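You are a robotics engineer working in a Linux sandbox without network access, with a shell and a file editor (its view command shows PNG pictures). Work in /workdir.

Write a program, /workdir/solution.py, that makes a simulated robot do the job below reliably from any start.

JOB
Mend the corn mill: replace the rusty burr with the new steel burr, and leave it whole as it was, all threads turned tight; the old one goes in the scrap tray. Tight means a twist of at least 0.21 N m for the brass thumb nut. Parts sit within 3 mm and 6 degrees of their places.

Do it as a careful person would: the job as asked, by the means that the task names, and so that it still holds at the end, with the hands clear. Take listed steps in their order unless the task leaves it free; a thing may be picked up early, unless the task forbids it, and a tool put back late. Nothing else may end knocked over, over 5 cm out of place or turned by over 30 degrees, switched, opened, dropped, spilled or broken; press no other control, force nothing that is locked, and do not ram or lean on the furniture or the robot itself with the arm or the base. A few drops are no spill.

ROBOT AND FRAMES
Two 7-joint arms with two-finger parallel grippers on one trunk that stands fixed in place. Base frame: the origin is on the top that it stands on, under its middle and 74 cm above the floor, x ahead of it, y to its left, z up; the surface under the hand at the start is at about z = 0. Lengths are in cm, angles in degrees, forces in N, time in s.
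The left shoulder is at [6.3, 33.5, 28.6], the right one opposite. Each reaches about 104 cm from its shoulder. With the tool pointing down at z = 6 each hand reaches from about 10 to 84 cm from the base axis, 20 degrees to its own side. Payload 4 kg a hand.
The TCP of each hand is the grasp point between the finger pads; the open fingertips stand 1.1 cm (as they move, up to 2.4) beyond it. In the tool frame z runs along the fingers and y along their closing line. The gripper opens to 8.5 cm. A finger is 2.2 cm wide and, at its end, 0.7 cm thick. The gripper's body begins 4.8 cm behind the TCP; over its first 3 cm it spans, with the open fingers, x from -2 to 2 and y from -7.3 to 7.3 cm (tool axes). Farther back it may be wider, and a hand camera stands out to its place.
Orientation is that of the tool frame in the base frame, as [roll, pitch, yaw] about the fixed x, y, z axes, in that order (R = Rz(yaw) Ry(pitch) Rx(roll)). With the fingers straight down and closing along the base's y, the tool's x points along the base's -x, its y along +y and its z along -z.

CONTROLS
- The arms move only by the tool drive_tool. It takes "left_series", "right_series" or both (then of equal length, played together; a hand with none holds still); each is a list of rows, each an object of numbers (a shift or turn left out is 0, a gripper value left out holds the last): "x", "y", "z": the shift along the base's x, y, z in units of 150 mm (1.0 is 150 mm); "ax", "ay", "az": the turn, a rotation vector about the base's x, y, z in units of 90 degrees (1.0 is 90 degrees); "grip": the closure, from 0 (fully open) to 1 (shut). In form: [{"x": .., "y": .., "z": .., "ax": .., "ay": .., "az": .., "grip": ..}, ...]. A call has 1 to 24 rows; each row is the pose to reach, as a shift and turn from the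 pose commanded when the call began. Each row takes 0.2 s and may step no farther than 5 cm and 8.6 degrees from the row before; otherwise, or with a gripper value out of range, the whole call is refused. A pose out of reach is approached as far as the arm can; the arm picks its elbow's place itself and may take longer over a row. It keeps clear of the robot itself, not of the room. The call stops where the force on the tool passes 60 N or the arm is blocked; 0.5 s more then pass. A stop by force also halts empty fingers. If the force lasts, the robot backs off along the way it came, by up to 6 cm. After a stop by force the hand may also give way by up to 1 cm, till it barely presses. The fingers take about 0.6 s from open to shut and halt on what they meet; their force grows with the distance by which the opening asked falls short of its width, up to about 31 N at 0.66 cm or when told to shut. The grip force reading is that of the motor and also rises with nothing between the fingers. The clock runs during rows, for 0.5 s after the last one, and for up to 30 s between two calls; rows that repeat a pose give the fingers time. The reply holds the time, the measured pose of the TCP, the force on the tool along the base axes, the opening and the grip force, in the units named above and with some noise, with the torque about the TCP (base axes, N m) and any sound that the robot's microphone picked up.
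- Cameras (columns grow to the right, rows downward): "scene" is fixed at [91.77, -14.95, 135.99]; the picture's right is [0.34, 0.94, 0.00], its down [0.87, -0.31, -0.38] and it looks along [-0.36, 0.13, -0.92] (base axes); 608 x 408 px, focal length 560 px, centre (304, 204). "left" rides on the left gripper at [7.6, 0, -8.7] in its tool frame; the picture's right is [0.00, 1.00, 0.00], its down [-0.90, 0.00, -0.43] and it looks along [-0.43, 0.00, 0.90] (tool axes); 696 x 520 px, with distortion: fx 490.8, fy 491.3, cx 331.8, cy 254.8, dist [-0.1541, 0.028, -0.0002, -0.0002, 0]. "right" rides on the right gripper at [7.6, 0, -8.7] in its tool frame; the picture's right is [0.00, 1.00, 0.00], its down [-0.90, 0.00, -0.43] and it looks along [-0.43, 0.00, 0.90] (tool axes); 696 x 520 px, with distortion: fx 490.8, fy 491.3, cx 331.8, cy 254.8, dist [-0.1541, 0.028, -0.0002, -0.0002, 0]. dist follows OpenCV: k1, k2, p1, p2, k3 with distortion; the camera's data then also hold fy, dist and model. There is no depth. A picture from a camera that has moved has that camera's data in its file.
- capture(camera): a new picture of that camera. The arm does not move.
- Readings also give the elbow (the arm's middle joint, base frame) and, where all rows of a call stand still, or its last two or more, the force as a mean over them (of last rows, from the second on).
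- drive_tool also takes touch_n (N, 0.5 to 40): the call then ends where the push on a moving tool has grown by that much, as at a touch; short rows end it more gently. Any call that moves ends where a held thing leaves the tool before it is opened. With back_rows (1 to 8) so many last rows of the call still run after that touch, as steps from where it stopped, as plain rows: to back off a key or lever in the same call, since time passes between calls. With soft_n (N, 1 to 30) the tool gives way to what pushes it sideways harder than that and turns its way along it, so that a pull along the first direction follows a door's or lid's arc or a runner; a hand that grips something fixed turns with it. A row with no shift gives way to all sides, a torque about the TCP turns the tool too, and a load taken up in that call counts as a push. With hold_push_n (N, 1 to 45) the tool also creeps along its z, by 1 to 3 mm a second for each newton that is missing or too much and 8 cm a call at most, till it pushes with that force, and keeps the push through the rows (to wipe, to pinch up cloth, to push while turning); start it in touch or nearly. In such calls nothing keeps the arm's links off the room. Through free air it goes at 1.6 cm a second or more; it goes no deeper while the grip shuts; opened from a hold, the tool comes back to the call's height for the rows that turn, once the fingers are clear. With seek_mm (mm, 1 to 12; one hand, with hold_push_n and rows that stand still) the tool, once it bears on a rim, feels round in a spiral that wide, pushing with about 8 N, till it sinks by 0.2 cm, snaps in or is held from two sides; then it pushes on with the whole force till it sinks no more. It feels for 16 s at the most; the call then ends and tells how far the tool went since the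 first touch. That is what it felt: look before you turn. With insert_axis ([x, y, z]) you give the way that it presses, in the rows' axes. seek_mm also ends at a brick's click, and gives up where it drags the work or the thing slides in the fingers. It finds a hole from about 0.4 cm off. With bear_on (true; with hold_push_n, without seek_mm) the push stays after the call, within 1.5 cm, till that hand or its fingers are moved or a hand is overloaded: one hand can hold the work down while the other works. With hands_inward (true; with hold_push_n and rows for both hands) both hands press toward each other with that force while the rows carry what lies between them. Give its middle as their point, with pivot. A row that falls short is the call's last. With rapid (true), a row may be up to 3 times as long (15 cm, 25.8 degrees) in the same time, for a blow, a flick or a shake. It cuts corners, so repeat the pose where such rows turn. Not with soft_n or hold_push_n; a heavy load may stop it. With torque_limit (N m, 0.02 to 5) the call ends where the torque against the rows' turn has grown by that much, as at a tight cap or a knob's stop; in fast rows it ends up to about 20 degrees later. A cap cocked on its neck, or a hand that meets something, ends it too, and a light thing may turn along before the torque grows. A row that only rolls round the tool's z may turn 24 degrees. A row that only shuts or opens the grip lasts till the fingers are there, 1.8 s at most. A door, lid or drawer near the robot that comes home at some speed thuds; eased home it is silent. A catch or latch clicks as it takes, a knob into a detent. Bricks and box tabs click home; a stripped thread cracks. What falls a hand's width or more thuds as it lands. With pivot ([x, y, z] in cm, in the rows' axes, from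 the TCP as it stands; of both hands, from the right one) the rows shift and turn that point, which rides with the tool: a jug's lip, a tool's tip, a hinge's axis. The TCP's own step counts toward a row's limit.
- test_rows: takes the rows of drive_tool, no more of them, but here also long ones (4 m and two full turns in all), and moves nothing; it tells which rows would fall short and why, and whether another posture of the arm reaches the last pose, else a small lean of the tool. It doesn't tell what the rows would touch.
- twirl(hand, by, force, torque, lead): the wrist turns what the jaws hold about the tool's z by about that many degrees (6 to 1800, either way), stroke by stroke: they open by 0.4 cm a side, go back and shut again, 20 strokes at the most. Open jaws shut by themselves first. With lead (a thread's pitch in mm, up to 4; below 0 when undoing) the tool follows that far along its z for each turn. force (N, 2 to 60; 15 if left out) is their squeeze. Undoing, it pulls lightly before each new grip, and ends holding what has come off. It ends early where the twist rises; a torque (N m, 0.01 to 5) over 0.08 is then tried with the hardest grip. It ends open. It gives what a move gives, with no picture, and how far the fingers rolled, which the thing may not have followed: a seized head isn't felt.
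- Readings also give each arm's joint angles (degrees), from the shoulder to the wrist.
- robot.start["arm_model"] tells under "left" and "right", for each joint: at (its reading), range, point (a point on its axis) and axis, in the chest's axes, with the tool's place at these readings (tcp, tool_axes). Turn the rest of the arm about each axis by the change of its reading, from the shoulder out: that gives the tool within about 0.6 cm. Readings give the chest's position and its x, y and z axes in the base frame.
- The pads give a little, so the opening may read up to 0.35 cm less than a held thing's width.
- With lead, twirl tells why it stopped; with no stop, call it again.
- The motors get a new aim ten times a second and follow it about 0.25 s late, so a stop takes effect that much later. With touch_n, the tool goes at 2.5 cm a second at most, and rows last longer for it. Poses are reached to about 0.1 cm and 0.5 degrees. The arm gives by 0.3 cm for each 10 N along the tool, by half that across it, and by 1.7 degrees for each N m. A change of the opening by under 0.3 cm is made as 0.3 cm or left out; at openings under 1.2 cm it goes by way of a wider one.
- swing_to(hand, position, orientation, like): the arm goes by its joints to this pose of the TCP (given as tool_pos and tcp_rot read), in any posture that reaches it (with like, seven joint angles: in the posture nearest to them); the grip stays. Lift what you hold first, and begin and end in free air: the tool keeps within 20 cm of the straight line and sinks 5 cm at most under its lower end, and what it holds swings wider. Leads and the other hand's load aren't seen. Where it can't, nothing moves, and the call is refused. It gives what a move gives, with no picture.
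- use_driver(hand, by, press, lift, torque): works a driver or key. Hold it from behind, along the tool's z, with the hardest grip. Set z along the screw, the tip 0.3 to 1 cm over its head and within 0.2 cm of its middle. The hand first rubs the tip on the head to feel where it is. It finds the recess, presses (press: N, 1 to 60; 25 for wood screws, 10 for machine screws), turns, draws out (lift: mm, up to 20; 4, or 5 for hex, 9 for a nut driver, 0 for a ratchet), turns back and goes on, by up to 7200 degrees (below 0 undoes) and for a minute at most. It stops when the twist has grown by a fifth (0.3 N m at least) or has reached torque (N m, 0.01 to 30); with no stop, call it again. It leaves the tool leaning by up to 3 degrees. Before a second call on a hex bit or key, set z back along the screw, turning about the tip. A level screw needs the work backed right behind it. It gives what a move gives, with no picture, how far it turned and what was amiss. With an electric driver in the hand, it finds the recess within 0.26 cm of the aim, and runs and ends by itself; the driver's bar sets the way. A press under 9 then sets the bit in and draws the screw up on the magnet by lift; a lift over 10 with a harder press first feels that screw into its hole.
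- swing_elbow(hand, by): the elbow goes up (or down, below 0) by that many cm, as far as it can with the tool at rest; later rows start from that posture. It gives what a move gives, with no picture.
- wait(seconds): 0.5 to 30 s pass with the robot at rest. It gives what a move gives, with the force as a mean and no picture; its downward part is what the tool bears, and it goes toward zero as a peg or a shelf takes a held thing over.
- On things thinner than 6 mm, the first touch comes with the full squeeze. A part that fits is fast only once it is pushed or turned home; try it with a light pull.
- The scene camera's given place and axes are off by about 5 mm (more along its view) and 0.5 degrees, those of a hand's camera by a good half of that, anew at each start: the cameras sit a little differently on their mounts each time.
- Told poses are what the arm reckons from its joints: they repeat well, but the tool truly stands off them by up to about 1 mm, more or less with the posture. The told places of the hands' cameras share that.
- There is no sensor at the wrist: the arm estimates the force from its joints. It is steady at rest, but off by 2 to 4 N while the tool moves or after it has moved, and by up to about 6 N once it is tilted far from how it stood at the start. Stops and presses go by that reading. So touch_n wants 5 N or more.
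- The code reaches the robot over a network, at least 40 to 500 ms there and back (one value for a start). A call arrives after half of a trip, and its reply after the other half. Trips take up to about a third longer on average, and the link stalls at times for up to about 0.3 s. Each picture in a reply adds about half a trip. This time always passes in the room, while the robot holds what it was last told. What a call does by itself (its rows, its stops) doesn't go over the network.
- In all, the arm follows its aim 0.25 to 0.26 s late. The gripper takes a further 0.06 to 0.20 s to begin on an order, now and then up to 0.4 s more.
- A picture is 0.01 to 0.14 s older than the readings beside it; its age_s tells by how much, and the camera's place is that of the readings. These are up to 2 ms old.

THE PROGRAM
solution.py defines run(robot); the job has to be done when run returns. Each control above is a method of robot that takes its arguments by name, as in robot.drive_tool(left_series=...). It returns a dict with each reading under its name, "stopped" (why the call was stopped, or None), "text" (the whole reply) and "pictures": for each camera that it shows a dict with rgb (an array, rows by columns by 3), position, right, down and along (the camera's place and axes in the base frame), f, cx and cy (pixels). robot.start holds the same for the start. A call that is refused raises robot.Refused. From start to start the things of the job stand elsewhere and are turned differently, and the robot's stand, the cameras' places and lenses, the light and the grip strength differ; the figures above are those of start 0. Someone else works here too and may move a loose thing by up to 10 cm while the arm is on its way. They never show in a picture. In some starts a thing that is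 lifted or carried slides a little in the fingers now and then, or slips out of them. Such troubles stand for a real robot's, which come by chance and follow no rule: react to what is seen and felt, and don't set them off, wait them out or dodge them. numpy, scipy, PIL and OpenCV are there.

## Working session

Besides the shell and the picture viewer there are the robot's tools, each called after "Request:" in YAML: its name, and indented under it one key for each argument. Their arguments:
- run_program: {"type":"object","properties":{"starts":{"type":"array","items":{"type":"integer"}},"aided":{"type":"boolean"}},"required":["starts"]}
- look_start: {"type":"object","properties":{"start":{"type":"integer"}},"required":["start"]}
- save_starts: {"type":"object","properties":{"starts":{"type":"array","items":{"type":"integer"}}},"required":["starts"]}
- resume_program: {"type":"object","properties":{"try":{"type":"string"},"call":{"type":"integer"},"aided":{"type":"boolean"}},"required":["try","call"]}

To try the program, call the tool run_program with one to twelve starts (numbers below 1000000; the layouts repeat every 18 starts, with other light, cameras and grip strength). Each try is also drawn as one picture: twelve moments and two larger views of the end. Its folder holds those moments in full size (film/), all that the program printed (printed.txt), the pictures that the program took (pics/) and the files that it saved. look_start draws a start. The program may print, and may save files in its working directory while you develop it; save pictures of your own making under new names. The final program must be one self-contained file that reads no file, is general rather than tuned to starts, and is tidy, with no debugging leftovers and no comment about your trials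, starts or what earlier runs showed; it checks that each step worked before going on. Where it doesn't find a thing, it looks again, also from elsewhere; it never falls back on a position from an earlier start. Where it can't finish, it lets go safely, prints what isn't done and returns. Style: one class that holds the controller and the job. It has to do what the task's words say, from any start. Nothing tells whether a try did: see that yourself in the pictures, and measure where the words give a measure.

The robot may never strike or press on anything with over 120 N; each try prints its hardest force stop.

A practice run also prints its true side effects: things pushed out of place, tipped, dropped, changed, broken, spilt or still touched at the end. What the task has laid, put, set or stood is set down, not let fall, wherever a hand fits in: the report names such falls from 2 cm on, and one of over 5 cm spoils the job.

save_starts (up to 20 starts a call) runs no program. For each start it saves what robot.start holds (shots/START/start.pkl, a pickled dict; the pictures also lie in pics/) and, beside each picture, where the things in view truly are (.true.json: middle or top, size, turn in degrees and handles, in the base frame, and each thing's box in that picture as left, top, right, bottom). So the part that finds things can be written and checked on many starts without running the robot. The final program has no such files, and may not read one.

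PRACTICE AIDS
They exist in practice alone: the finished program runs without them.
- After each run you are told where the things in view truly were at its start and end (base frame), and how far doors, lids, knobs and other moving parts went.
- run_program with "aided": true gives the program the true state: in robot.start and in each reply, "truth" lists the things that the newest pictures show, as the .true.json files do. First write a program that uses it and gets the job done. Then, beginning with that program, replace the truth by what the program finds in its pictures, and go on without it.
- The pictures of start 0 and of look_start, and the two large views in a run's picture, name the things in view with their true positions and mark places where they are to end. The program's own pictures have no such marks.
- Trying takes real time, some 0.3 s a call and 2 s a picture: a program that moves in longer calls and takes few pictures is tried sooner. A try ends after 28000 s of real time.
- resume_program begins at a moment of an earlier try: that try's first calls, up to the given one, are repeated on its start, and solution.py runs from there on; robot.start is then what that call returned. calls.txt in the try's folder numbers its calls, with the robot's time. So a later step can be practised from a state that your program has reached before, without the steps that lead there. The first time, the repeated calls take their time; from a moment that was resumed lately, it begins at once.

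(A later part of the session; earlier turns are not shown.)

```bash
cd /workdir && cat dev/mot.py && cat dev/proxy.py
```

```text
import numpy as np
import cv2
from scipy.spatial.transform import Rotation

def unit(az):
    return np.array([np.cos(np.radians(az)), np.sin(np.radians(az)), 0.0])
def wrap(a, period=360.0):
    return (a + period / 2) % period - period / 2
def bearing(v):
    return np.degrees(np.arctan2(v[1], v[0]))
def tool_axes(pose):
    return Rotation.from_euler('xyz', [180 + pose[5], -pose[4], pose[3]], degrees=True).as_matrix()
def mk(p, az, tilt=0.0, roll=0.0):
    return np.array([p[0], p[1], p[2], az, tilt, roll], float)

class Mot:
    def __init__(self, robot):
        self.robot = robot; self.reply = robot.start; self.hand = 'right'; self.T = {}
        self.note(robot.start)
    def note(self, rep):
        for t in rep.get('truth', []) or []:
            self.T[t['name']] = t
    def read(self, key): return self.reply[f'{self.hand}_{key}']
    def call(self, name, **k):
        rep = getattr(self.robot, name)(**k); self.note(rep)
        if 't' in rep: self.reply = rep
        return rep
    def measured(self):
        r, p, y = Rotation.from_euler('xyz', self.read('tcp_rot'), degrees=True).as_euler('xyz', degrees=True)
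        return mk(self.read('tool_pos'), self.aim[3] + wrap(y - self.aim[3]), -p, wrap(r - 180))
    def sync(self, az):
        self.aim = mk((0, 0, 0), az); self.aim = self.measured()
    def show(self, tag='', *names):
        r = self.reply; h = self.hand
        s = f"{tag:10s} t{r['t']:.1f} {np.round(self.measured(), 2).tolist()} F{r[h+'_force']} Mz{r[h+'_moment'][2]} w{r[h+'_gripper_width']} g{r[h+'_grasp_force']} J{[round(j) for j in r[h+'_joint angles']]} {(r['stopped'] or '')[:70]}"
        extra = r['text'][r['text'].index('chest axes'):].split('\n')[1:]
        print(s, [e for e in extra if not e.startswith('stopped')] or '')
        for n in names:
            for k, v in self.T.items():
                if n in k and 'centre' in v: print('      TRUE', k, v['centre'], 'yaw', v['yaw'], 'tilt', v['tilt'], v['foot_top_z'])
    def rows(self, poses):
        R0 = tool_axes(self.aim); out = []
        for q in poses:
            if np.allclose(q[4:], self.aim[4:]): turn = np.array([0, 0, q[3] - self.aim[3]])
            else: turn = Rotation.from_matrix(tool_axes(q) @ R0.T).as_rotvec(degrees=True)
            out.append(dict(zip(('x', 'y', 'z', 'ax', 'ay', 'az'), map(float, np.r_[(q[:3] - self.aim[:3]) / 15, turn / 90]))))
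        return out
    def go(self, *way, step=4.5, turn=8.0, grip=None, rest=0, **k):
        poses = []; a = self.aim
        for b in way:
            b = np.array(b, float)
            n = int(max(1, np.ceil(np.linalg.norm(b[:3] - a[:3]) / step - 1e-6), np.ceil(np.linalg.norm(b[3:] - a[3:]) / turn - 1e-6)))
            poses += [a + (b - a) * i / n for i in range(1, n + 1)]; a = b
        poses += [a] * rest
        while poses:
            n = min(24, len(poses))
            while n > 1 and not np.allclose(poses[n - 1][4:], self.aim[4:]) and abs(poses[n - 1][3] - self.aim[3]) > 110: n -= 1
            part, poses = poses[:n], poses[n:]
            rows = self.rows(part)
            if grip is not None:
                for r in rows: r['grip'] = float(np.clip(1 - grip / 8.53, 0, 1))
            rep = self.call('drive_tool', **{self.hand + '_series': rows}, **k)
            if rep['stopped']:
                a = self.aim; m = self.measured(); d = part[-1] - a; w = np.array([1, 1, 1, .01, .01, .01])
                self.aim = a + d * np.clip(((m - a) * d * w).sum() / max((d * d * w).sum(), 1e-9), 0, 1)
                return False
            self.aim = part[-1]
            if np.linalg.norm(self.measured()[:3] - self.aim[:3]) > 0.6 and not set(k) & {'hold_push_n', 'soft_n'}:
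                self.show('SHORT'); self.aim = self.measured(); return False
        return True
    def up(self, dz, daz=0): return self.aim + [0, 0, dz, daz, 0, 0]
    def jaws(self, w):
        return self.call('drive_tool', **{self.hand + '_series': [dict(grip=float(np.clip(1 - w / 8.53, 0, 1)))]})
    def cap(self, tag, cam=None):
        self.robot.tag = tag; return self.call('capture', camera=cam or self.hand)
    def out(self, p): return bearing(np.array(p[:2]) - self.shoulder[:2])
    def setup(self, hand, M):
        self.hand = hand; side = 1 if hand == 'left' else -1; other = 'left' if side < 0 else 'right'
        self.shoulder = np.array([6.3, 33.5 * side, 28.6])
        rows = {}
        for h, target in ((other, np.array([36, -46 * side, 52.])), (hand, np.r_[self.reply[hand + '_tool_pos'][:2], 46.])):
            d = target - self.reply[h + '_tool_pos']; rows[h] = d
        n = int(np.ceil(max(np.linalg.norm(d) for d in rows.values()) / 4.8))
        self.call('drive_tool', **{h + '_series': [dict(zip('xyz', map(float, d * i / n / 15))) for i in range(1, n + 1)] for h, d in rows.items()})
        print('parked', self.reply[other + '_tool_pos'], self.reply[other + '_joint angles'], self.reply['t'])
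    def swing(self, pose, like=None):
        az = self.out(pose); side = 1 if self.hand == 'left' else -1
        like = like or [-side * az, 15, 0, 80, 0, 70, 0]
        self.call('swing_to', hand=self.hand, position=[float(v) for v in pose[:3]], orientation=[float(wrap(180 + pose[5])), float(-pose[4]), float(wrap(pose[3]))], like=[float(v) for v in like])
        self.aim = np.array(pose, float)


class _Log:
    """development only: records replies and pictures"""
    def __init__(self, robot):
        import pickle, time
        self._r, self._p, self._t = robot, pickle, time
        self.Refused, self.start, self._n, self._f = robot.Refused, robot.start, 0, open('log.pkl', 'wb')
        self.tag = ''
        self._rec('start', {}, robot.start)
    def _rec(self, name, k, rep):
        pics = {}
        for c, p in rep.get('pictures', {}).items():
            pics[c] = dict(p, rgb=cv2.imencode('.png', np.ascontiguousarray(p['rgb']), [cv2.IMWRITE_PNG_COMPRESSION, 1])[1].tobytes())
        self._p.dump(dict(n=self._n, name=name, args=k, tag=self.tag, cpu=self._t.process_time(), wall=self._t.time(), rep=dict(rep, pictures=pics)), self._f); self._f.flush()
    def __getattr__(self, name):
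        def f(**k):
            try:
                rep = getattr(self._r, name)(**k)
            except self.Refused as e:
                self._rec(name, k, dict(refused=str(e))); raise
            if name != 'test_rows': self._n += 1
            self._rec(name, k, rep); self.tag = ''
            return rep
        return f
```

```bash
cd /workdir && cat dev/e9.py
```

```text
LEAN = 42.0
def hand_spheres(w):
    s = [(0, 0, -7, 2.3), (0, 0, -12, 4.2), (-4.3, 0, -10, 2.8), (8.1, 0, -9.8, 2.7), (0, 0, -18, 4.8), (0, 0, -24, 4.8), (0, 0, -31, 5.5)]
    for k in (-1, 1):
        s += [(0, k * (w / 2 + 0.2), 1.2, 1.2), (0, k * (w / 2 + 0.7), -0.6, 1.4), (0, k * (w / 2 + 1.6), -2.6, 1.8),
              (0, k * (w / 4 + 3.4), -5.5, 2.0), (0, k * 3, -7, 2.3), (6, k * 2.4, -15.3, 2.7)]
    return np.array(s, float)
def placed(sph, pose):
    return np.c_[sph[:, :3] @ tool_axes(pose).T + pose[:3], sph[:, 3]]
def gap(sph, posts):
    dr = np.hypot(sph[:, None, 0] - posts[:, 0], sph[:, None, 1] - posts[:, 1]) - posts[:, 2]
    dz = sph[:, None, 2] - posts[:, 3]
    return (np.where((dr > 0) & (dz > 0), np.hypot(dr, dz), np.maximum(dr, dz)) - sph[:, None, 3]).min()
def part_posts(name, p, yaw):
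    u, v = unit(yaw), unit(yaw + 90)
    loc = {'nut': [(0, 0, 1.6, 1.8)], 'burr': [(0, 0, 2.8, 2.2)], 'old': [(0, 0, 2.8, 2.2)], 'hopper': [(0, 0, 6.2, 5.3), (0, 0, 1.4, 7.7)],
           'crank': [(0, 0, 1.4, 1.6)] + [(x, 0, 1.0, 1.0) for x in (2.5, 4.2, 6, 7.7)] + [(10, 0, 1.4, 5.4)],
           'tray': [(x, y, 2.7, 2.5) for x in (-4.3, -1.4, 1.4, 4.3) for y in (-3.3, 0, 3.3)],
           'mill': [(0, 0, 5.6, 7), (0, 0, 0.8, 17.5), (0, -7, 2.2, 4.5)] + [(x, y, 2.4, 1.3) for x in (-4.5, -1.5, 1.5, 4.5) for y in (-4.5, 4.5)] + [(x, 0, 2.4, 1.3) for x in (-4.5, 4.5)]}[name]
    return [[*(p[:2] + x * u[:2] + y * v[:2]), r, p[2] + h] for x, y, r, h in loc]
LOADS = {'nut': [(0, 0, 1.0, 1.6)], 'burr': [(x, y, 1.1, 1.5) for x, y in ((1.6, 0), (-1.6, 0), (0, 1.6), (0, -1.6))],
         'hopper': [(4.5 * np.cos(a), 4.5 * np.sin(a), 4, 2) for a in np.arange(8) * np.pi / 4] + [(2.5 * np.cos(a), 2.5 * np.sin(a), 1.3, 1.5) for a in np.arange(6) * np.pi / 3],
         'crank': [(x, 0, 0.9, 1.4) for x in (0, 2.5, 5, 7.5, 10)] + [(10, 0, 4, 1.5)]}
LOADS['old'] = LOADS['burr']
NAMES = {'nut': 'brass thumb nut', 'crank': 'mill crank', 'hopper': 'mill hopper', 'old': 'rusty burr', 'burr': 'steel burr'}
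SEAT = {'nut': 15.6, 'crank': 14.0, 'hopper': 6.2, 'old': 6.2, 'burr': 6.2}
OPEN = {'nut': 4.3, 'crank': 3.2, 'hopper': 4.0, 'old': 6.7, 'burr': 6.7}
def grasp_pose(name, p, az):
    f = unit(az)
    if name == 'nut': return mk(p + [0, 0, 2.9], az)
    if name == 'crank': return mk(p - 2.8 * f + [0, 0, 2.55], az)
    if name == 'hopper': return mk(p + [0, 0, 7.8], az)
    return mk(p - 0.5 * f + [0, 0, 3.05], az, LEAN)

class Job(Mot):
    def true(self, name):
        t = self.T[NAMES[name]]; c = np.array(t['centre'], float); yaw = t['yaw']
        if name == 'crank':
            s = np.radians(t['tilt']); c = c - (4.9 * np.cos(s) + 2.7 * np.sin(s)) * unit(yaw) - [0, 0, 2.7 * np.cos(s) - 4.9 * np.sin(s)]
        else: c[2] -= {'nut': 0.9, 'hopper': 3.85}.get(name, 1.1)
        return c, yaw
    def posts(self, skip=()):
        P = list(self.fixed)
        for n, (p, yaw) in self.at.items():
            if n not in skip: P += part_posts(n, p, yaw)
        return np.array(P)
    def strain(self, pose):
        R = tool_axes(pose); w = pose[:3] - 31 * R[:, 2] - self.shoulder; d = np.linalg.norm(w)
        if not 25.5 < d < 72: return 1e3
        o = unit(bearing(w)); z = R[:, 2]; UP = np.array([0, 0, 1.])
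        pitch = np.arcsin(w[2] / d) - np.arccos((d * d + 31.4 ** 2 - 42.1 ** 2) / (2 * d * 31.4))
        f = o * np.cos(pitch) + UP * np.sin(pitch); n = UP * np.cos(pitch) - o * np.sin(pitch)
        bend = np.degrees(np.arccos(np.clip(z @ f, -1, 1))); back = np.degrees(np.arcsin(np.clip(z @ n, -1, 1)))
        rel = abs(wrap(pose[3] - bearing(w)))
        return (max(0, 33 - d) / 3) ** 2 + (max(0, d - 64) / 4) ** 2 + (max(0, bend - 90) / 10) ** 2 + (max(0, back + 8) / 15) ** 2 + (max(0, rel - 110) / 40) ** 2
    def unwind(self, pose, lim=185):
        pose = np.array(pose, float); o = self.out(pose)
        c = [a for a in o + wrap(pose[3] - o) + np.array([0, -360, 360]) if abs(a - o) <= lim]
        pose[3] = min(c, key=lambda a: abs(a - self.aim[3])); return pose
    def spheres(self, w):
        s = hand_spheres(w)
        return s if self.held is None else np.r_[s, self.load]
    def route(self, goal, start=None, margin=1.2):
        a = self.aim if start is None else start; P = self.posts(); P = P[P[:, 3] < 40]; S = self.spheres(self.read('gripper_width'))
        n = int(max(2, np.linalg.norm((goal - a)[:2]) / 1.5, np.linalg.norm((goal - a)[3:]) / 8))
        way = a + (goal - a) * np.linspace(0, 1, n + 1)[:, None]
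        for q in way:
            s = placed(S, q); dr = np.maximum(np.hypot(s[:, None, 0] - P[:, 0], s[:, None, 1] - P[:, 1]) - P[:, 2], 0); r = s[:, None, 3] + margin
            lift = np.where(dr < r, P[:, 3] + np.sqrt(np.maximum(r * r - dr * dr, 0)) - s[:, None, 2], 0).max()
            q[2] += max(lift, 0)
        hull = [0]
        while hull[-1] < n:
            i = hull[-1]; sl = (way[i + 1:, 2] - way[i, 2]) / np.arange(1, n - i + 1)
            hull.append(i + 1 + int(np.flatnonzero(sl >= sl.max() - 1e-6)[-1]))
        pts = [way[i] for i in hull]
        if pts[0][2] - a[2] < 0.05: pts = pts[1:]
        if pts[-1][2] - goal[2] > 0.05: pts.append(goal)
        return pts
    def passable(self, way):
        rep = self.robot.test_rows(**{self.hand + '_series': self.rows(way)})
        bad = rep.get(self.hand + ' hand would fall short')
        if bad: print('   test:', np.round(way[-1], 0).tolist(), bad[:150])
        return not bad
    def travel(self, goal, grip=None):
        goal = self.unwind(goal)
        if not self.go(*self.route(goal), grip=grip):
            self.show('travel failed'); raise RuntimeError('travel')
    def best_az(self, name, p, choices, w, extra=lambda az: 0, skip=()):
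        P = self.posts(skip=(name,) + tuple(skip)); S = hand_spheres(w); C = []
        for az in choices:
            g = self.unwind(grasp_pose(name, p, az)); c = gap(placed(S, g), P)
            C.append((self.strain(g) + self.strain(g + [0, 0, 10, 0, 0, 0]) + 3 * max(0, 2 - c) ** 2 + abs(g[3] - self.aim[3]) / 150 + extra(az), c, g))
        C.sort(key=lambda c: c[0])
        for cost, c, g in C[:6]:
            if self.passable(self.route(g + [0, 0, 10, 0, 0, 0]) + [g]):
                print('   az', name, round(g[3]), 'rel', round(g[3] - self.out(g)), 'cost', round(cost, 2), 'gap', round(c, 1)); return g
        raise RuntimeError('no azimuth')
    def choose_spots(self):
        M, yaw = self.M, self.yaw; u, v = unit(yaw), unit(yaw + 90); self.spot = {}; extra = []
        G = [M + a * u + b * v for a in np.arange(-26, 34, 2.) for b in np.arange(-10, 30, 2.)]
        for name in ('hopper', 'crank', 'nut'):
            P = np.array(list(self.posts()) + extra); best = None; B = self.at['burr'][0]
            for p in G:
                for az in ([yaw + 180 + k for k in range(-90, 91, 30)] if name == 'crank' else [self.out(p)]):
                    own = np.array(part_posts(name, p, az + 180))
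                    c = (np.hypot(own[:, None, 0] - P[:, 0], own[:, None, 1] - P[:, 1]) - own[:, None, 2] - np.where(P[:, 3] > 30, P[:, 2] + 2, P[:, 2])).min()
                    edge = ((own[:, :2] - M[:2]) @ v[:2] - own[:, 2]).min() + 14
                    if c < 1.0 or edge < 1.5: continue
                    nb = (np.hypot(*(own[:, :2] - B[:2]).T) - own[:, 2]).min() - 2.8
                    cost = np.linalg.norm(p - M) / 10 + 0.4 * max(0, 4.5 - c) ** 2 + 0.1 * max(0, 8 - edge) ** 2 + 0.05 * max(0, 9 - nb) ** 2
                    if best and cost > best[0]: continue
                    g = grasp_pose(name, p, az); cost += self.strain(g) + 2 * max(0, 2 - gap(placed(hand_spheres(OPEN[name]), g), P)) ** 2
                    if name == 'crank': cost += abs(az - yaw - 180) / 150
                    if best is None or cost < best[0]: best = (cost, p, az, own)
            self.spot[name] = best[1:3]; extra += best[3].tolist(); print('spot', name, np.round(best[1], 1), round(best[2]), round(best[0], 2))
    def take(self, name):
        p, yaw = self.at.pop(name); R = tool_axes(self.aim); self.held = name
        L = np.array(LOADS[name], float); w = p + L[:, :1] * unit(yaw) + L[:, 1:2] * unit(yaw + 90) + L[:, 2:3] * [0, 0, 1]
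        self.load = np.c_[(w - self.aim[:3]) @ R, L[:, 3]]; self.off = (p - self.aim[:3]) @ R; self.dyaw = yaw - self.aim[3]
    def check(self, tag):
        self.show(tag, NAMES[self.held])
        if self.read('gripper_width') < 0.8: self.cap('lost'); self.cap('lost_scene', 'scene'); self.show('LOST', NAMES[self.held]); raise RuntimeError('lost')
    def pick(self, name, g, tag):
        self.go(g + [0, 0, 2, 0, 0, 0], grip=OPEN[name]); self.go(g, step=1.0, touch_n=12); self.show('at ' + name, NAMES[name])
        self.jaws(0); self.take(name); self.cap(tag + '_grip'); self.check('gripped')
    def holding(self, p, az):
        q = self.aim.copy(); q[3] = az; q[:3] = p - tool_axes(q) @ self.off; return q
    def set_down(self, name, p, az, tag):
        g = self.unwind(self.holding(p, az)); self.travel(g + [0, 0, 3.5 if name == 'old' else 1.5, 0, 0, 0]); self.cap(tag + '_over'); self.check('over spot')
        self.go(g - [0, 0, 0.6, 0, 0, 0], step=0.5, touch_n=6); self.check('down')
        self.jaws(OPEN[name]); self.held = None; self.at[name] = (p, self.aim[3] + self.dyaw)
        self.go(self.up(7)); self.cap(tag + '_left'); self.show('left', NAMES[name])
    def lift_off(self, name):
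        self.go(self.up(19.0 - SEAT[name]), step=1.5); self.cap(name + '_lifted'); self.check('lifted')
    def fetch(self, name, choices=None):
        p, yaw = self.at[name]
        g = self.best_az(name, p, choices(yaw), OPEN[name] + 0.6)
        self.travel(g + [0, 0, 7, 0, 0, 0], grip=OPEN[name] + 1); self.cap(name + '_look'); p2, yaw2 = self.true(name); p2[2] = 0
        self.show('look', NAMES[name])
        if np.linalg.norm(p2 - p) > 1.0:
            print('MOVED', name, p, p2); self.at[name] = (p2, yaw2); return self.fetch(name, choices)
        self.at[name] = (p2, yaw2); g = self.unwind(grasp_pose(name, p2, yaw2 + 180 if name == 'crank' else g[3]))
        if name == 'crank': g[2] = 2.6
        self.pick(name, g, name + '_fetch')
    def over_spindle(self, name, period, az0):
        def goal(z):
            p, yaw = self.true(name); m = self.measured(); R = tool_axes(m); self.off = (p - m[:3]) @ R; self.dyaw = yaw - m[3]
            az = az0 + (wrap(self.yaw - self.dyaw - az0, period) if period else 0)
            return self.unwind(self.holding(self.M + [0, 0, z], az))
        self.travel(goal(18.8)); self.cap(name + '_hover'); self.check('hover')
        g = goal(18.0)
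        if name == 'crank': g[4] -= 0
        self.go(g, step=1); self.cap(name + '_hover2'); self.check('hover2')
    def bottom(self): m = self.measured(); return (m[:3] + tool_axes(m) @ self.off)[2]
    def insert(self, name, seat):
        for k in range(5):
            self.go(self.up(seat - 0.4 - self.bottom()), step=0.6, touch_n=8); self.check(f'down {self.bottom():.2f}')
            if self.bottom() < seat + 0.2: break
            self.cap(f'{name}_stuck{k}')
            self.go(self.aim, rest=3, hold_push_n=10, seek_mm=2.5, insert_axis=[0, 0, -1]); self.sync(self.aim[3]); self.check(f'seek {self.bottom():.2f}')
            if self.bottom() < seat + 0.2: break
        self.cap(name + '_seated')
    def release(self, name):
        self.jaws(OPEN[name]); self.held = None; self.at[name] = (self.M + [0, 0, SEAT[name]], self.yaw)
        self.go(self.up(7)); self.cap(name + '_done'); self.show('released', NAMES[name])
    def run(self):
        T = self.T; self.M = M = np.array(T['mill hopper']['centre']) * [1, 1, 0]; self.yaw = yaw = T['mill hopper']['yaw']; self.held = None
        self.setup('left' if yaw > 80 else 'right', M)
        c = M + 8 * unit(yaw); self.swing(mk(c + [0, 0, 46], self.out(c), 25)); self.cap('survey')
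        self.fixed = [[6, 33, 7, 99], [6, -33, 7, 99], [-1, 0, 4, 99], [2, 0, 7, 15]] + part_posts('mill', M, yaw)
        L = T['leaflet']; c = np.array(L['centre']); u, v = unit(L['yaw']), unit(L['yaw'] + 90)
        self.fixed += [[*(c + a * u + (b - 9.65 + 1.5) * v)[:2], 1.8, min(26.5, 2 * b + 4)] for a in np.arange(-20, 21, 2.5) for b in np.arange(0, 17, 2.5)]
        self.at = {n: (M + [0, 0, SEAT[n]], yaw) for n in ('nut', 'crank', 'hopper', 'old')}; self.at['burr'] = self.true('burr')
        self.at['tray'] = (np.array(T['scrap']['top']) * [1, 1, 0], T['scrap']['yaw'])
        self.choose_spots()
        o = self.out(M)
        for tag, p in [('cal0', mk(M + [0, 0, 27], o)), ('cal1', mk(M + [0, 0, 24], o - 75)), ('cal2', mk(M + [0, 0, 23], o - 150))]:
            self.go(p, grip=4.3 if tag == 'cal2' else None); self.cap(tag)
        self.go(grasp_pose('nut', M + [0, 0, 15.6], o - 150), step=1.5); self.show('at nut')
        turned = 0
        while True:
            self.jaws(0)
            if turned == 0: self.cap('nut_first')
            self.go(self.up(0.1, 300), turn=20); turned += 300; self.show(f'turned {turned}', 'nut')
            if turned >= 2300:
                if self.go(self.up(0.7), step=0.25, touch_n=7): break
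                self.go(self.up(-0.1))
            if turned > 3400: raise RuntimeError('nut')
            self.jaws(3.9); self.go(self.up(0, -300), turn=24); self.show('back')
        self.at['nut'] = (self.aim[:3] - [0, 0, 2.9], 0); self.take('nut'); self.go(self.up(2)); self.cap('nut_lifted'); self.check('lifted')
        p = self.spot['nut'][0]; g = self.best_az('nut', p, np.arange(0, 360, 15), 4.5); self.set_down('nut', p, g[3], 'nut_park')
        # crank
        g = self.unwind(grasp_pose('crank', M + [0, 0, 13.85], yaw + 180)); print(self.passable(self.route(g + [0, 0, 7, 0, 0, 0]) + [g]))
        self.travel(g + [0, 0, 7, 0, 0, 0], grip=4); self.cap('crank_pre'); self.pick('crank', g, 'crank_off'); self.lift_off('crank')
        self.set_down('crank', *self.spot['crank'], 'crank_park')
        # hopper
        g = self.best_az('hopper', M + [0, 0, 6.2], np.arange(0, 360, 15), 4, skip=('old',))
        self.travel(g + [0, 0, 8, 0, 0, 0], grip=4); self.cap('hopper_pre'); self.pick('hopper', g, 'hopper_off'); self.lift_off('hopper')
        p = self.spot['hopper'][0]; g = self.best_az('hopper', p, np.arange(0, 360, 15), 4.5); self.set_down('hopper', p, g[3], 'hopper_park')
        # old burr
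        fixed = self.fixed; self.fixed = [f for f in fixed if np.hypot(f[0] - M[0], f[1] - M[1]) > 0.1]
        g = self.best_az('old', M + [0, 0, 6.2], np.arange(0, 360, 10), 6.7); self.fixed = fixed; burr_az = g[3]
        self.travel(g + [0, 0, 12, 0, 0, 0], grip=6.7); self.cap('old_pre'); self.pick('old', g, 'old_off'); self.lift_off('old')
        p = np.array(T['scrap']['top'], float); self.at['tray'] = (p * [1, 1, 0], T['scrap']['yaw'])
        g = self.best_az('old', p, np.arange(0, 360, 10), 6.7, skip=('tray',)); self.set_down('old', p, g[3], 'old_tray')
        # new burr
        self.fetch('burr', lambda y: np.arange(0, 360, 10)); self.over_spindle('burr', 60, burr_az); self.insert('burr', 6.2); self.release('burr')
        self.fetch('hopper', lambda y: np.arange(0, 360, 15)); self.over_spindle('hopper', 120, self.out(M)); self.insert('hopper', 6.2); self.release('hopper')
        self.fetch('crank', lambda y: [y + 180]); self.over_spindle('crank', 360, yaw + 180); self.insert('crank', 13.9); self.release('crank')
        self.fetch('nut', lambda y: np.arange(0, 360, 15)); self.over_spindle('nut', 0, o + 150); self.insert('nut', 16.35)
        for k in range(6):
            ok = self.go(self.up(-0.1, -300), turn=20, torque_limit=0.2); self.show(f'in {k}', 'nut')
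            self.jaws(3.9)
            self.go(mk(self.aim, o + (150 if k < 5 else 60)), turn=24)
            if not ok: break
            if k < 5: self.jaws(0)
        self.cap('nut_snug')
        for k in range(3):
            r = self.call('twirl', hand=self.hand, by=720, force=20, torque=0.3, lead=1.25); self.sync(self.aim[3]); self.show('twirl', 'nut', 'crank'); print(r['stopped'])
            if r['stopped']: break
        self.go(self.up(7)); self.cap('end'); self.show('end', 'nut', 'crank', 'hopper', 'burr')

def run(robot):
    J = Job(_Log(robot))
    try: J.run()
    except RuntimeError as e: print('FAILED', e)
```

```bash
cd /workdir && cat dev/vt.py dev/t_scene.py dev/t_hand.py dev/log.py dev/tags.py dev/dry.py && ls runs runs/009_start0
```

```text
import sys,pickle,json,time; sys.path.insert(0,'/workdir/dev'); sys.path.insert(0,'/workdir/src')
from a_vision import *
from log import *
N={'nut':'brass thumb nut','crank':'mill crank','hopper':'mill hopper','rusty burr':'rusty burr','steel burr':'steel burr','tray':'scrap','leaflet':'leaflet','mill':'mill hopper'}
def true(truth,name):
    T={t['name']:t for t in truth}
    if N[name] not in T: return None
    t=T[N[name]]; yaw=t['yaw']
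    if name=='tray': return placing(np.array(t['top'])*[1,1,0],yaw)
    c=np.array(t['centre'],float)
    if name=='leaflet': return placing(c*[1,1,0]-9.65*unit(yaw+90),yaw)
    if name=='mill': return placing(c*[1,1,0],yaw)
    if name=='crank':
        s=np.radians(t['tilt']); c=c-(4.9*np.cos(s)+2.7*np.sin(s))*unit(yaw)-[0,0,2.7*np.cos(s)-4.9*np.sin(s)]
    else: c[2]-={'nut':0.9,'hopper':3.85}.get(name,1.1)
    if abs(c[2])<0.12: c[2]=0
    a=placing(c,yaw); a.tilt=t['tilt']; return a
def views(run,mount=np.zeros(6),hand='right'):
    out={}; last=None
    for e in readlog(run):
        r=e['rep']
        if 't' in r: last=r
        if e['tag'] and r.get('pictures'): out[e['tag']]=(e,last)
    def get(t):
        e,l=out[t]; v=view_of(pic(e)); v.truth=e['rep'].get('truth')
        if 'scene' in e['rep']['pictures']: return v
        v.hand=SimpleNamespace(p=np.array(l[hand+'_tool_pos']),R=Rotation.from_euler('xyz',l[hand+'_tcp_rot'],degrees=True).as_matrix()); v.w=l[hand+'_gripper_width']
        v=remounted(v,mount); hide_fingers(v,v.hand,v.w); return v
    return out,get
COL={WOOD:(200,160,110),PAPER:(255,255,255),STEEL:(120,160,255),IRON:(50,50,50),RUST:(200,90,0),RED:(255,0,0),BRASS:(255,255,0)}
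def paint(v):
    o=np.zeros(v.image.shape,np.uint8); o[:]=(0,120,0)
    for k,c in COL.items(): o[(v.labels&k)>0]=c
    h=v.labels==HIDDEN; o[h]=np.clip(v.image[h]*1.5+[40,0,60],0,255); return o
def overlay(v,fits,im=None):
    im=v.image.astype(np.uint8) if im is None else im
    for name,f in fits:
        uv,_,seen=edges_in(v,SHAPES[name].edges,f.p,f.R)
        for a in uv[seen]: cv2.circle(im,tuple(map(int,a*8)),9,(0,255,0),-1,cv2.LINE_AA,3)
    return im
def sheet(ims,cols,sc=1,f='/workdir/view/a.png'):
    ims=[cv2.resize(i,None,fx=sc,fy=sc,interpolation=cv2.INTER_AREA if sc<1 else cv2.INTER_CUBIC) for i in ims]
    H=max(i.shape[0] for i in ims); W=max(i.shape[1] for i in ims); ims=[cv2.copyMakeBorder(i,0,H-i.shape[0],0,W-i.shape[1],0) for i in ims]
    while len(ims)%cols: ims.append(np.zeros_like(ims[0]))
    cv2.imwrite(f,np.vstack([np.hstack(ims[i:i+cols]) for i in range(0,len(ims),cols)])[:,:,::-1])
def err(f,t,name): return np.r_[f.p-t.p,wrap(f.yaw-t.yaw,SHAPES[name].period) if SHAPES[name].period else 0]
from vt import *
for s in range(18):
    st=pickle.load(open(f'/workdir/shots/{s}/start.pkl','rb')); v=view_of(st['pictures']['scene']); T=json.load(open(f'/workdir/shots/{s}/pics/000_scene.true.json'))['things']; o=f'{s:2d}'; t0=time.time()
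    for name,c,r in(('mill',(45,0,0),55),('tray',None,45),('steel burr',None,40),('leaflet',None,55)):
        f=search([v],SHAPES[name],placing(c or M.p),[r,r,0,0,0,180]); t=true(T,name)
        if name=='mill': M=f
        e=err(f,t,name) if t else np.r_[f.p,f.yaw]; o+=f' | {name[:4]}{" " if t else "?"}{np.hypot(*e[:2]):4.1f} {e[3]:4.0f} e{f.edges:.2f} c{f.colours:.2f}'
    print(o,round(time.time()-t0,1))
from vt import *
cal=pickle.load(open('/workdir/dev/cal2.pkl','rb')); rng=np.random.default_rng(1); S={}
FLAT={'nut':'nut_park_left nut_look crank_pre','crank':'crank_park_left crank_look','hopper':'hopper_pre hopper_park_left hopper_look hopper_done','steel burr':'survey burr_look burr_done','rusty burr':'old_pre old_tray_left','tray':'survey old_tray_left old_tray_over','mill':'survey cal0','leaflet':'survey'}
HELD={'nut':'nut_lifted nut_park_over nut_hover nut_hover2 nut_seated','crank':'crank_off_grip crank_lifted crank_park_over crank_hover crank_hover2 crank_seated crank_pre crank_done','hopper':'hopper_off_grip hopper_lifted hopper_park_over hopper_hover hopper_hover2 hopper_seated','steel burr':'burr_fetch_grip burr_hover burr_hover2 burr_seated','rusty burr':'old_lifted old_tray_over'}
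for s in cal:
    o,get=views(f'009_start{s}',cal[s][0])
    for mode,U in(('flat',FLAT),('held',HELD)):
      for name,tags in U.items():
        for t in tags.split():
            if t not in o or (s,t)==(0,'burr_fetch_grip'): continue
            v=get(t); tr=true(v.truth,name)
            if not tr: continue
            t0=time.time()
            if mode=='flat':
                f=search([v],SHAPES[name],placing(tr.p+np.r_[rng.uniform(-9,9,2),0],rng.uniform(-180,180)),[12,12,0,0,0,180])
            else:
                az=bearing(v.hand.R[:,0]); g=placing(tr.p+turn(az*UP)@(rng.uniform(-.4,.4,3)*[1,.3,1]),tr.yaw+rng.uniform(-8,8)*(0.3 if name=='crank' else 1)); g.R=turn(rng.uniform(-3,3)*unit(az+90))@g.R
                f=search([v],SHAPES[name],g,[.8,.3,.8,1,10,20],az)
            e=err(f,tr,name); S.setdefault((mode,name),[]).append([*e,f.tilt-tr.tilt,f.edges,f.colours,time.time()-t0])
            if np.abs(e[:3]).max()>0.2 or abs(e[3])>2.5 or abs(f.tilt-tr.tilt)>3 or f.edges<0.35 or f.colours<0.6: print(s,mode,name,t,np.round(e,2).tolist(),round(f.tilt,1),tr.tilt,round(f.edges,2),round(f.colours,2))
for k,x in S.items():
    x=np.array(x); print(k,len(x),'mad',np.round(np.median(abs(x[:,:5]),0)*1.48,2),'edges',np.round(np.percentile(x[:,5],[0,10,50]),2),'col',np.round(np.percentile(x[:,6],[0,10,50]),2),'t',round(x[:,7].mean(),2))
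import pickle, cv2, numpy as np, glob
def readlog(run):
    f=open(f'/workdir/runs/{run}/log.pkl','rb'); out=[]
    while True:
        try: e=pickle.load(f)
        except Exception: break
        out.append(e)
    return out
def pic(e,cam=None):
    P=e['rep']['pictures']; p=P[cam] if cam else list(P.values())[0]
    return dict(p,rgb=cv2.imdecode(np.frombuffer(p['rgb'],np.uint8),1))
def tagged(run): return {e['tag']:e for e in readlog(run) if e['tag']}
import sys; sys.path.insert(0,'/workdir/dev')
from log import *
# usage: tags.py out cols scale run:tag ...
out,cols,sc=sys.argv[1],int(sys.argv[2]),float(sys.argv[3]); C={}; ims=[]
for a in sys.argv[4:]:
    run,tags=a.split(':'); C.setdefault(run,tagged(run+'/'.rstrip('/')))
    for t in tags.split(','):
        if t not in C[run]: continue
        im=pic(C[run][t])['rgb'][:,:,::-1]; im=cv2.resize(im,None,fx=sc,fy=sc,interpolation=cv2.INTER_CUBIC if sc>1 else cv2.INTER_AREA)
        cv2.putText(im,run[-8:]+' '+t,(5,16),0,0.5,(0,255,255),1); ims.append(im)
H=max(i.shape[0] for i in ims); W=max(i.shape[1] for i in ims)
ims=[cv2.copyMakeBorder(i,0,H-i.shape[0],0,W-i.shape[1],0) for i in ims]
while len(ims)%cols: ims.append(np.zeros_like(ims[0]))
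cv2.imwrite(out,np.vstack([np.hstack(ims[i:i+cols]) for i in range(0,len(ims),cols)]))
"""kinematic-free dry run to catch python errors"""
import sys,pickle,json,numpy as np,time
from scipy.spatial.transform import Rotation
s=int(sys.argv[1]); src=open('/workdir/solution.py').read(); G={}; exec(compile(src,'solution.py','exec'),G)
class R:
    class Refused(Exception): pass
    def __init__(self):
        self.start=pickle.load(open(f'/workdir/shots/{s}/start.pkl','rb')); T={}
        for c in ['left','right','scene']:
            for t in json.load(open(f'/workdir/shots/{s}/pics/000_{c}.true.json'))['things']: T[t['name']]=t
        T.setdefault('leaflet',dict(name='leaflet',centre=[-22,-7,13],yaw=85,tilt=0,foot_top_z=[0,26]))
        self.start['truth']=list(T.values()); self.st={k:v for k,v in self.start.items() if k not in('pictures','truth')}; self.st['pictures']={}
    def drive_tool(self,**k):
        for h in('left','right'):
            rows=k.get(h+'_series')
            if not rows: continue
            assert len(rows)<=24
            V=np.array([[r.get(a,0) for a in('x','y','z','ax','ay','az')] for r in [{}]+rows]); d=np.diff(V,axis=0)
            assert np.linalg.norm(d[:,:3],axis=1).max()*15<=5, 'step'
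            a=np.linalg.norm(d[:,3:],axis=1).max()*90
            if a>8.6 and np.abs(d[:,3:5]).max()>0: print('turn step',a)
            self.st[h+'_tool_pos']=list(np.array(self.st[h+'_tool_pos'])+V[-1,:3]*15)
            self.st[h+'_tcp_rot']=list((Rotation.from_rotvec(V[-1,3:]*90,degrees=True)*Rotation.from_euler('xyz',self.st[h+'_tcp_rot'],degrees=True)).as_euler('xyz',degrees=True))
            if 'grip' in rows[-1]: self.st[h+'_gripper_width']=max(3,8.53*(1-rows[-1]['grip']))
        self.st['t']+=0.2*len(rows or k['left_series'])+0.7
        return dict(self.st)
    def swing_to(self,hand,position,orientation,like=None):
        self.st[hand+'_tool_pos']=position; self.st[hand+'_tcp_rot']=orientation; return dict(self.st)
    def capture(self,camera): return dict(stopped=None,text='',pictures={})
    def test_rows(self,**k): return dict(stopped=None,text='',pictures={})
    def twirl(self,**k): return dict(self.st,stopped='x')
import os; os.chdir('/tmp'); t=time.process_time()
G['Job'].true=lambda self,n:(self.at[n][0].copy(),self.at[n][1]) if n in self.at else ((self.aim[:3]+G['tool_axes'](self.aim)@self.off,self.aim[3]+self.dyaw) if self.held else (np.array(self.T['steel burr']['centre'])*[1,1,0],10))
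G['run'](R()); print('cpu',time.process_time()-t)
runs:
002_start1
003_start1
004_start1
005_start1
006_start1
007_start1
008_start0
008_start10
008_start16
008_start6
009_start0
009_start1
009_start10
009_start11
009_start13
009_start14
009_start16
009_start2
009_start3
009_start5
009_start6
009_start8

runs/009_start0:
calls.txt
film
film.png
log.pkl
pics
printed.txt
solution.py
```

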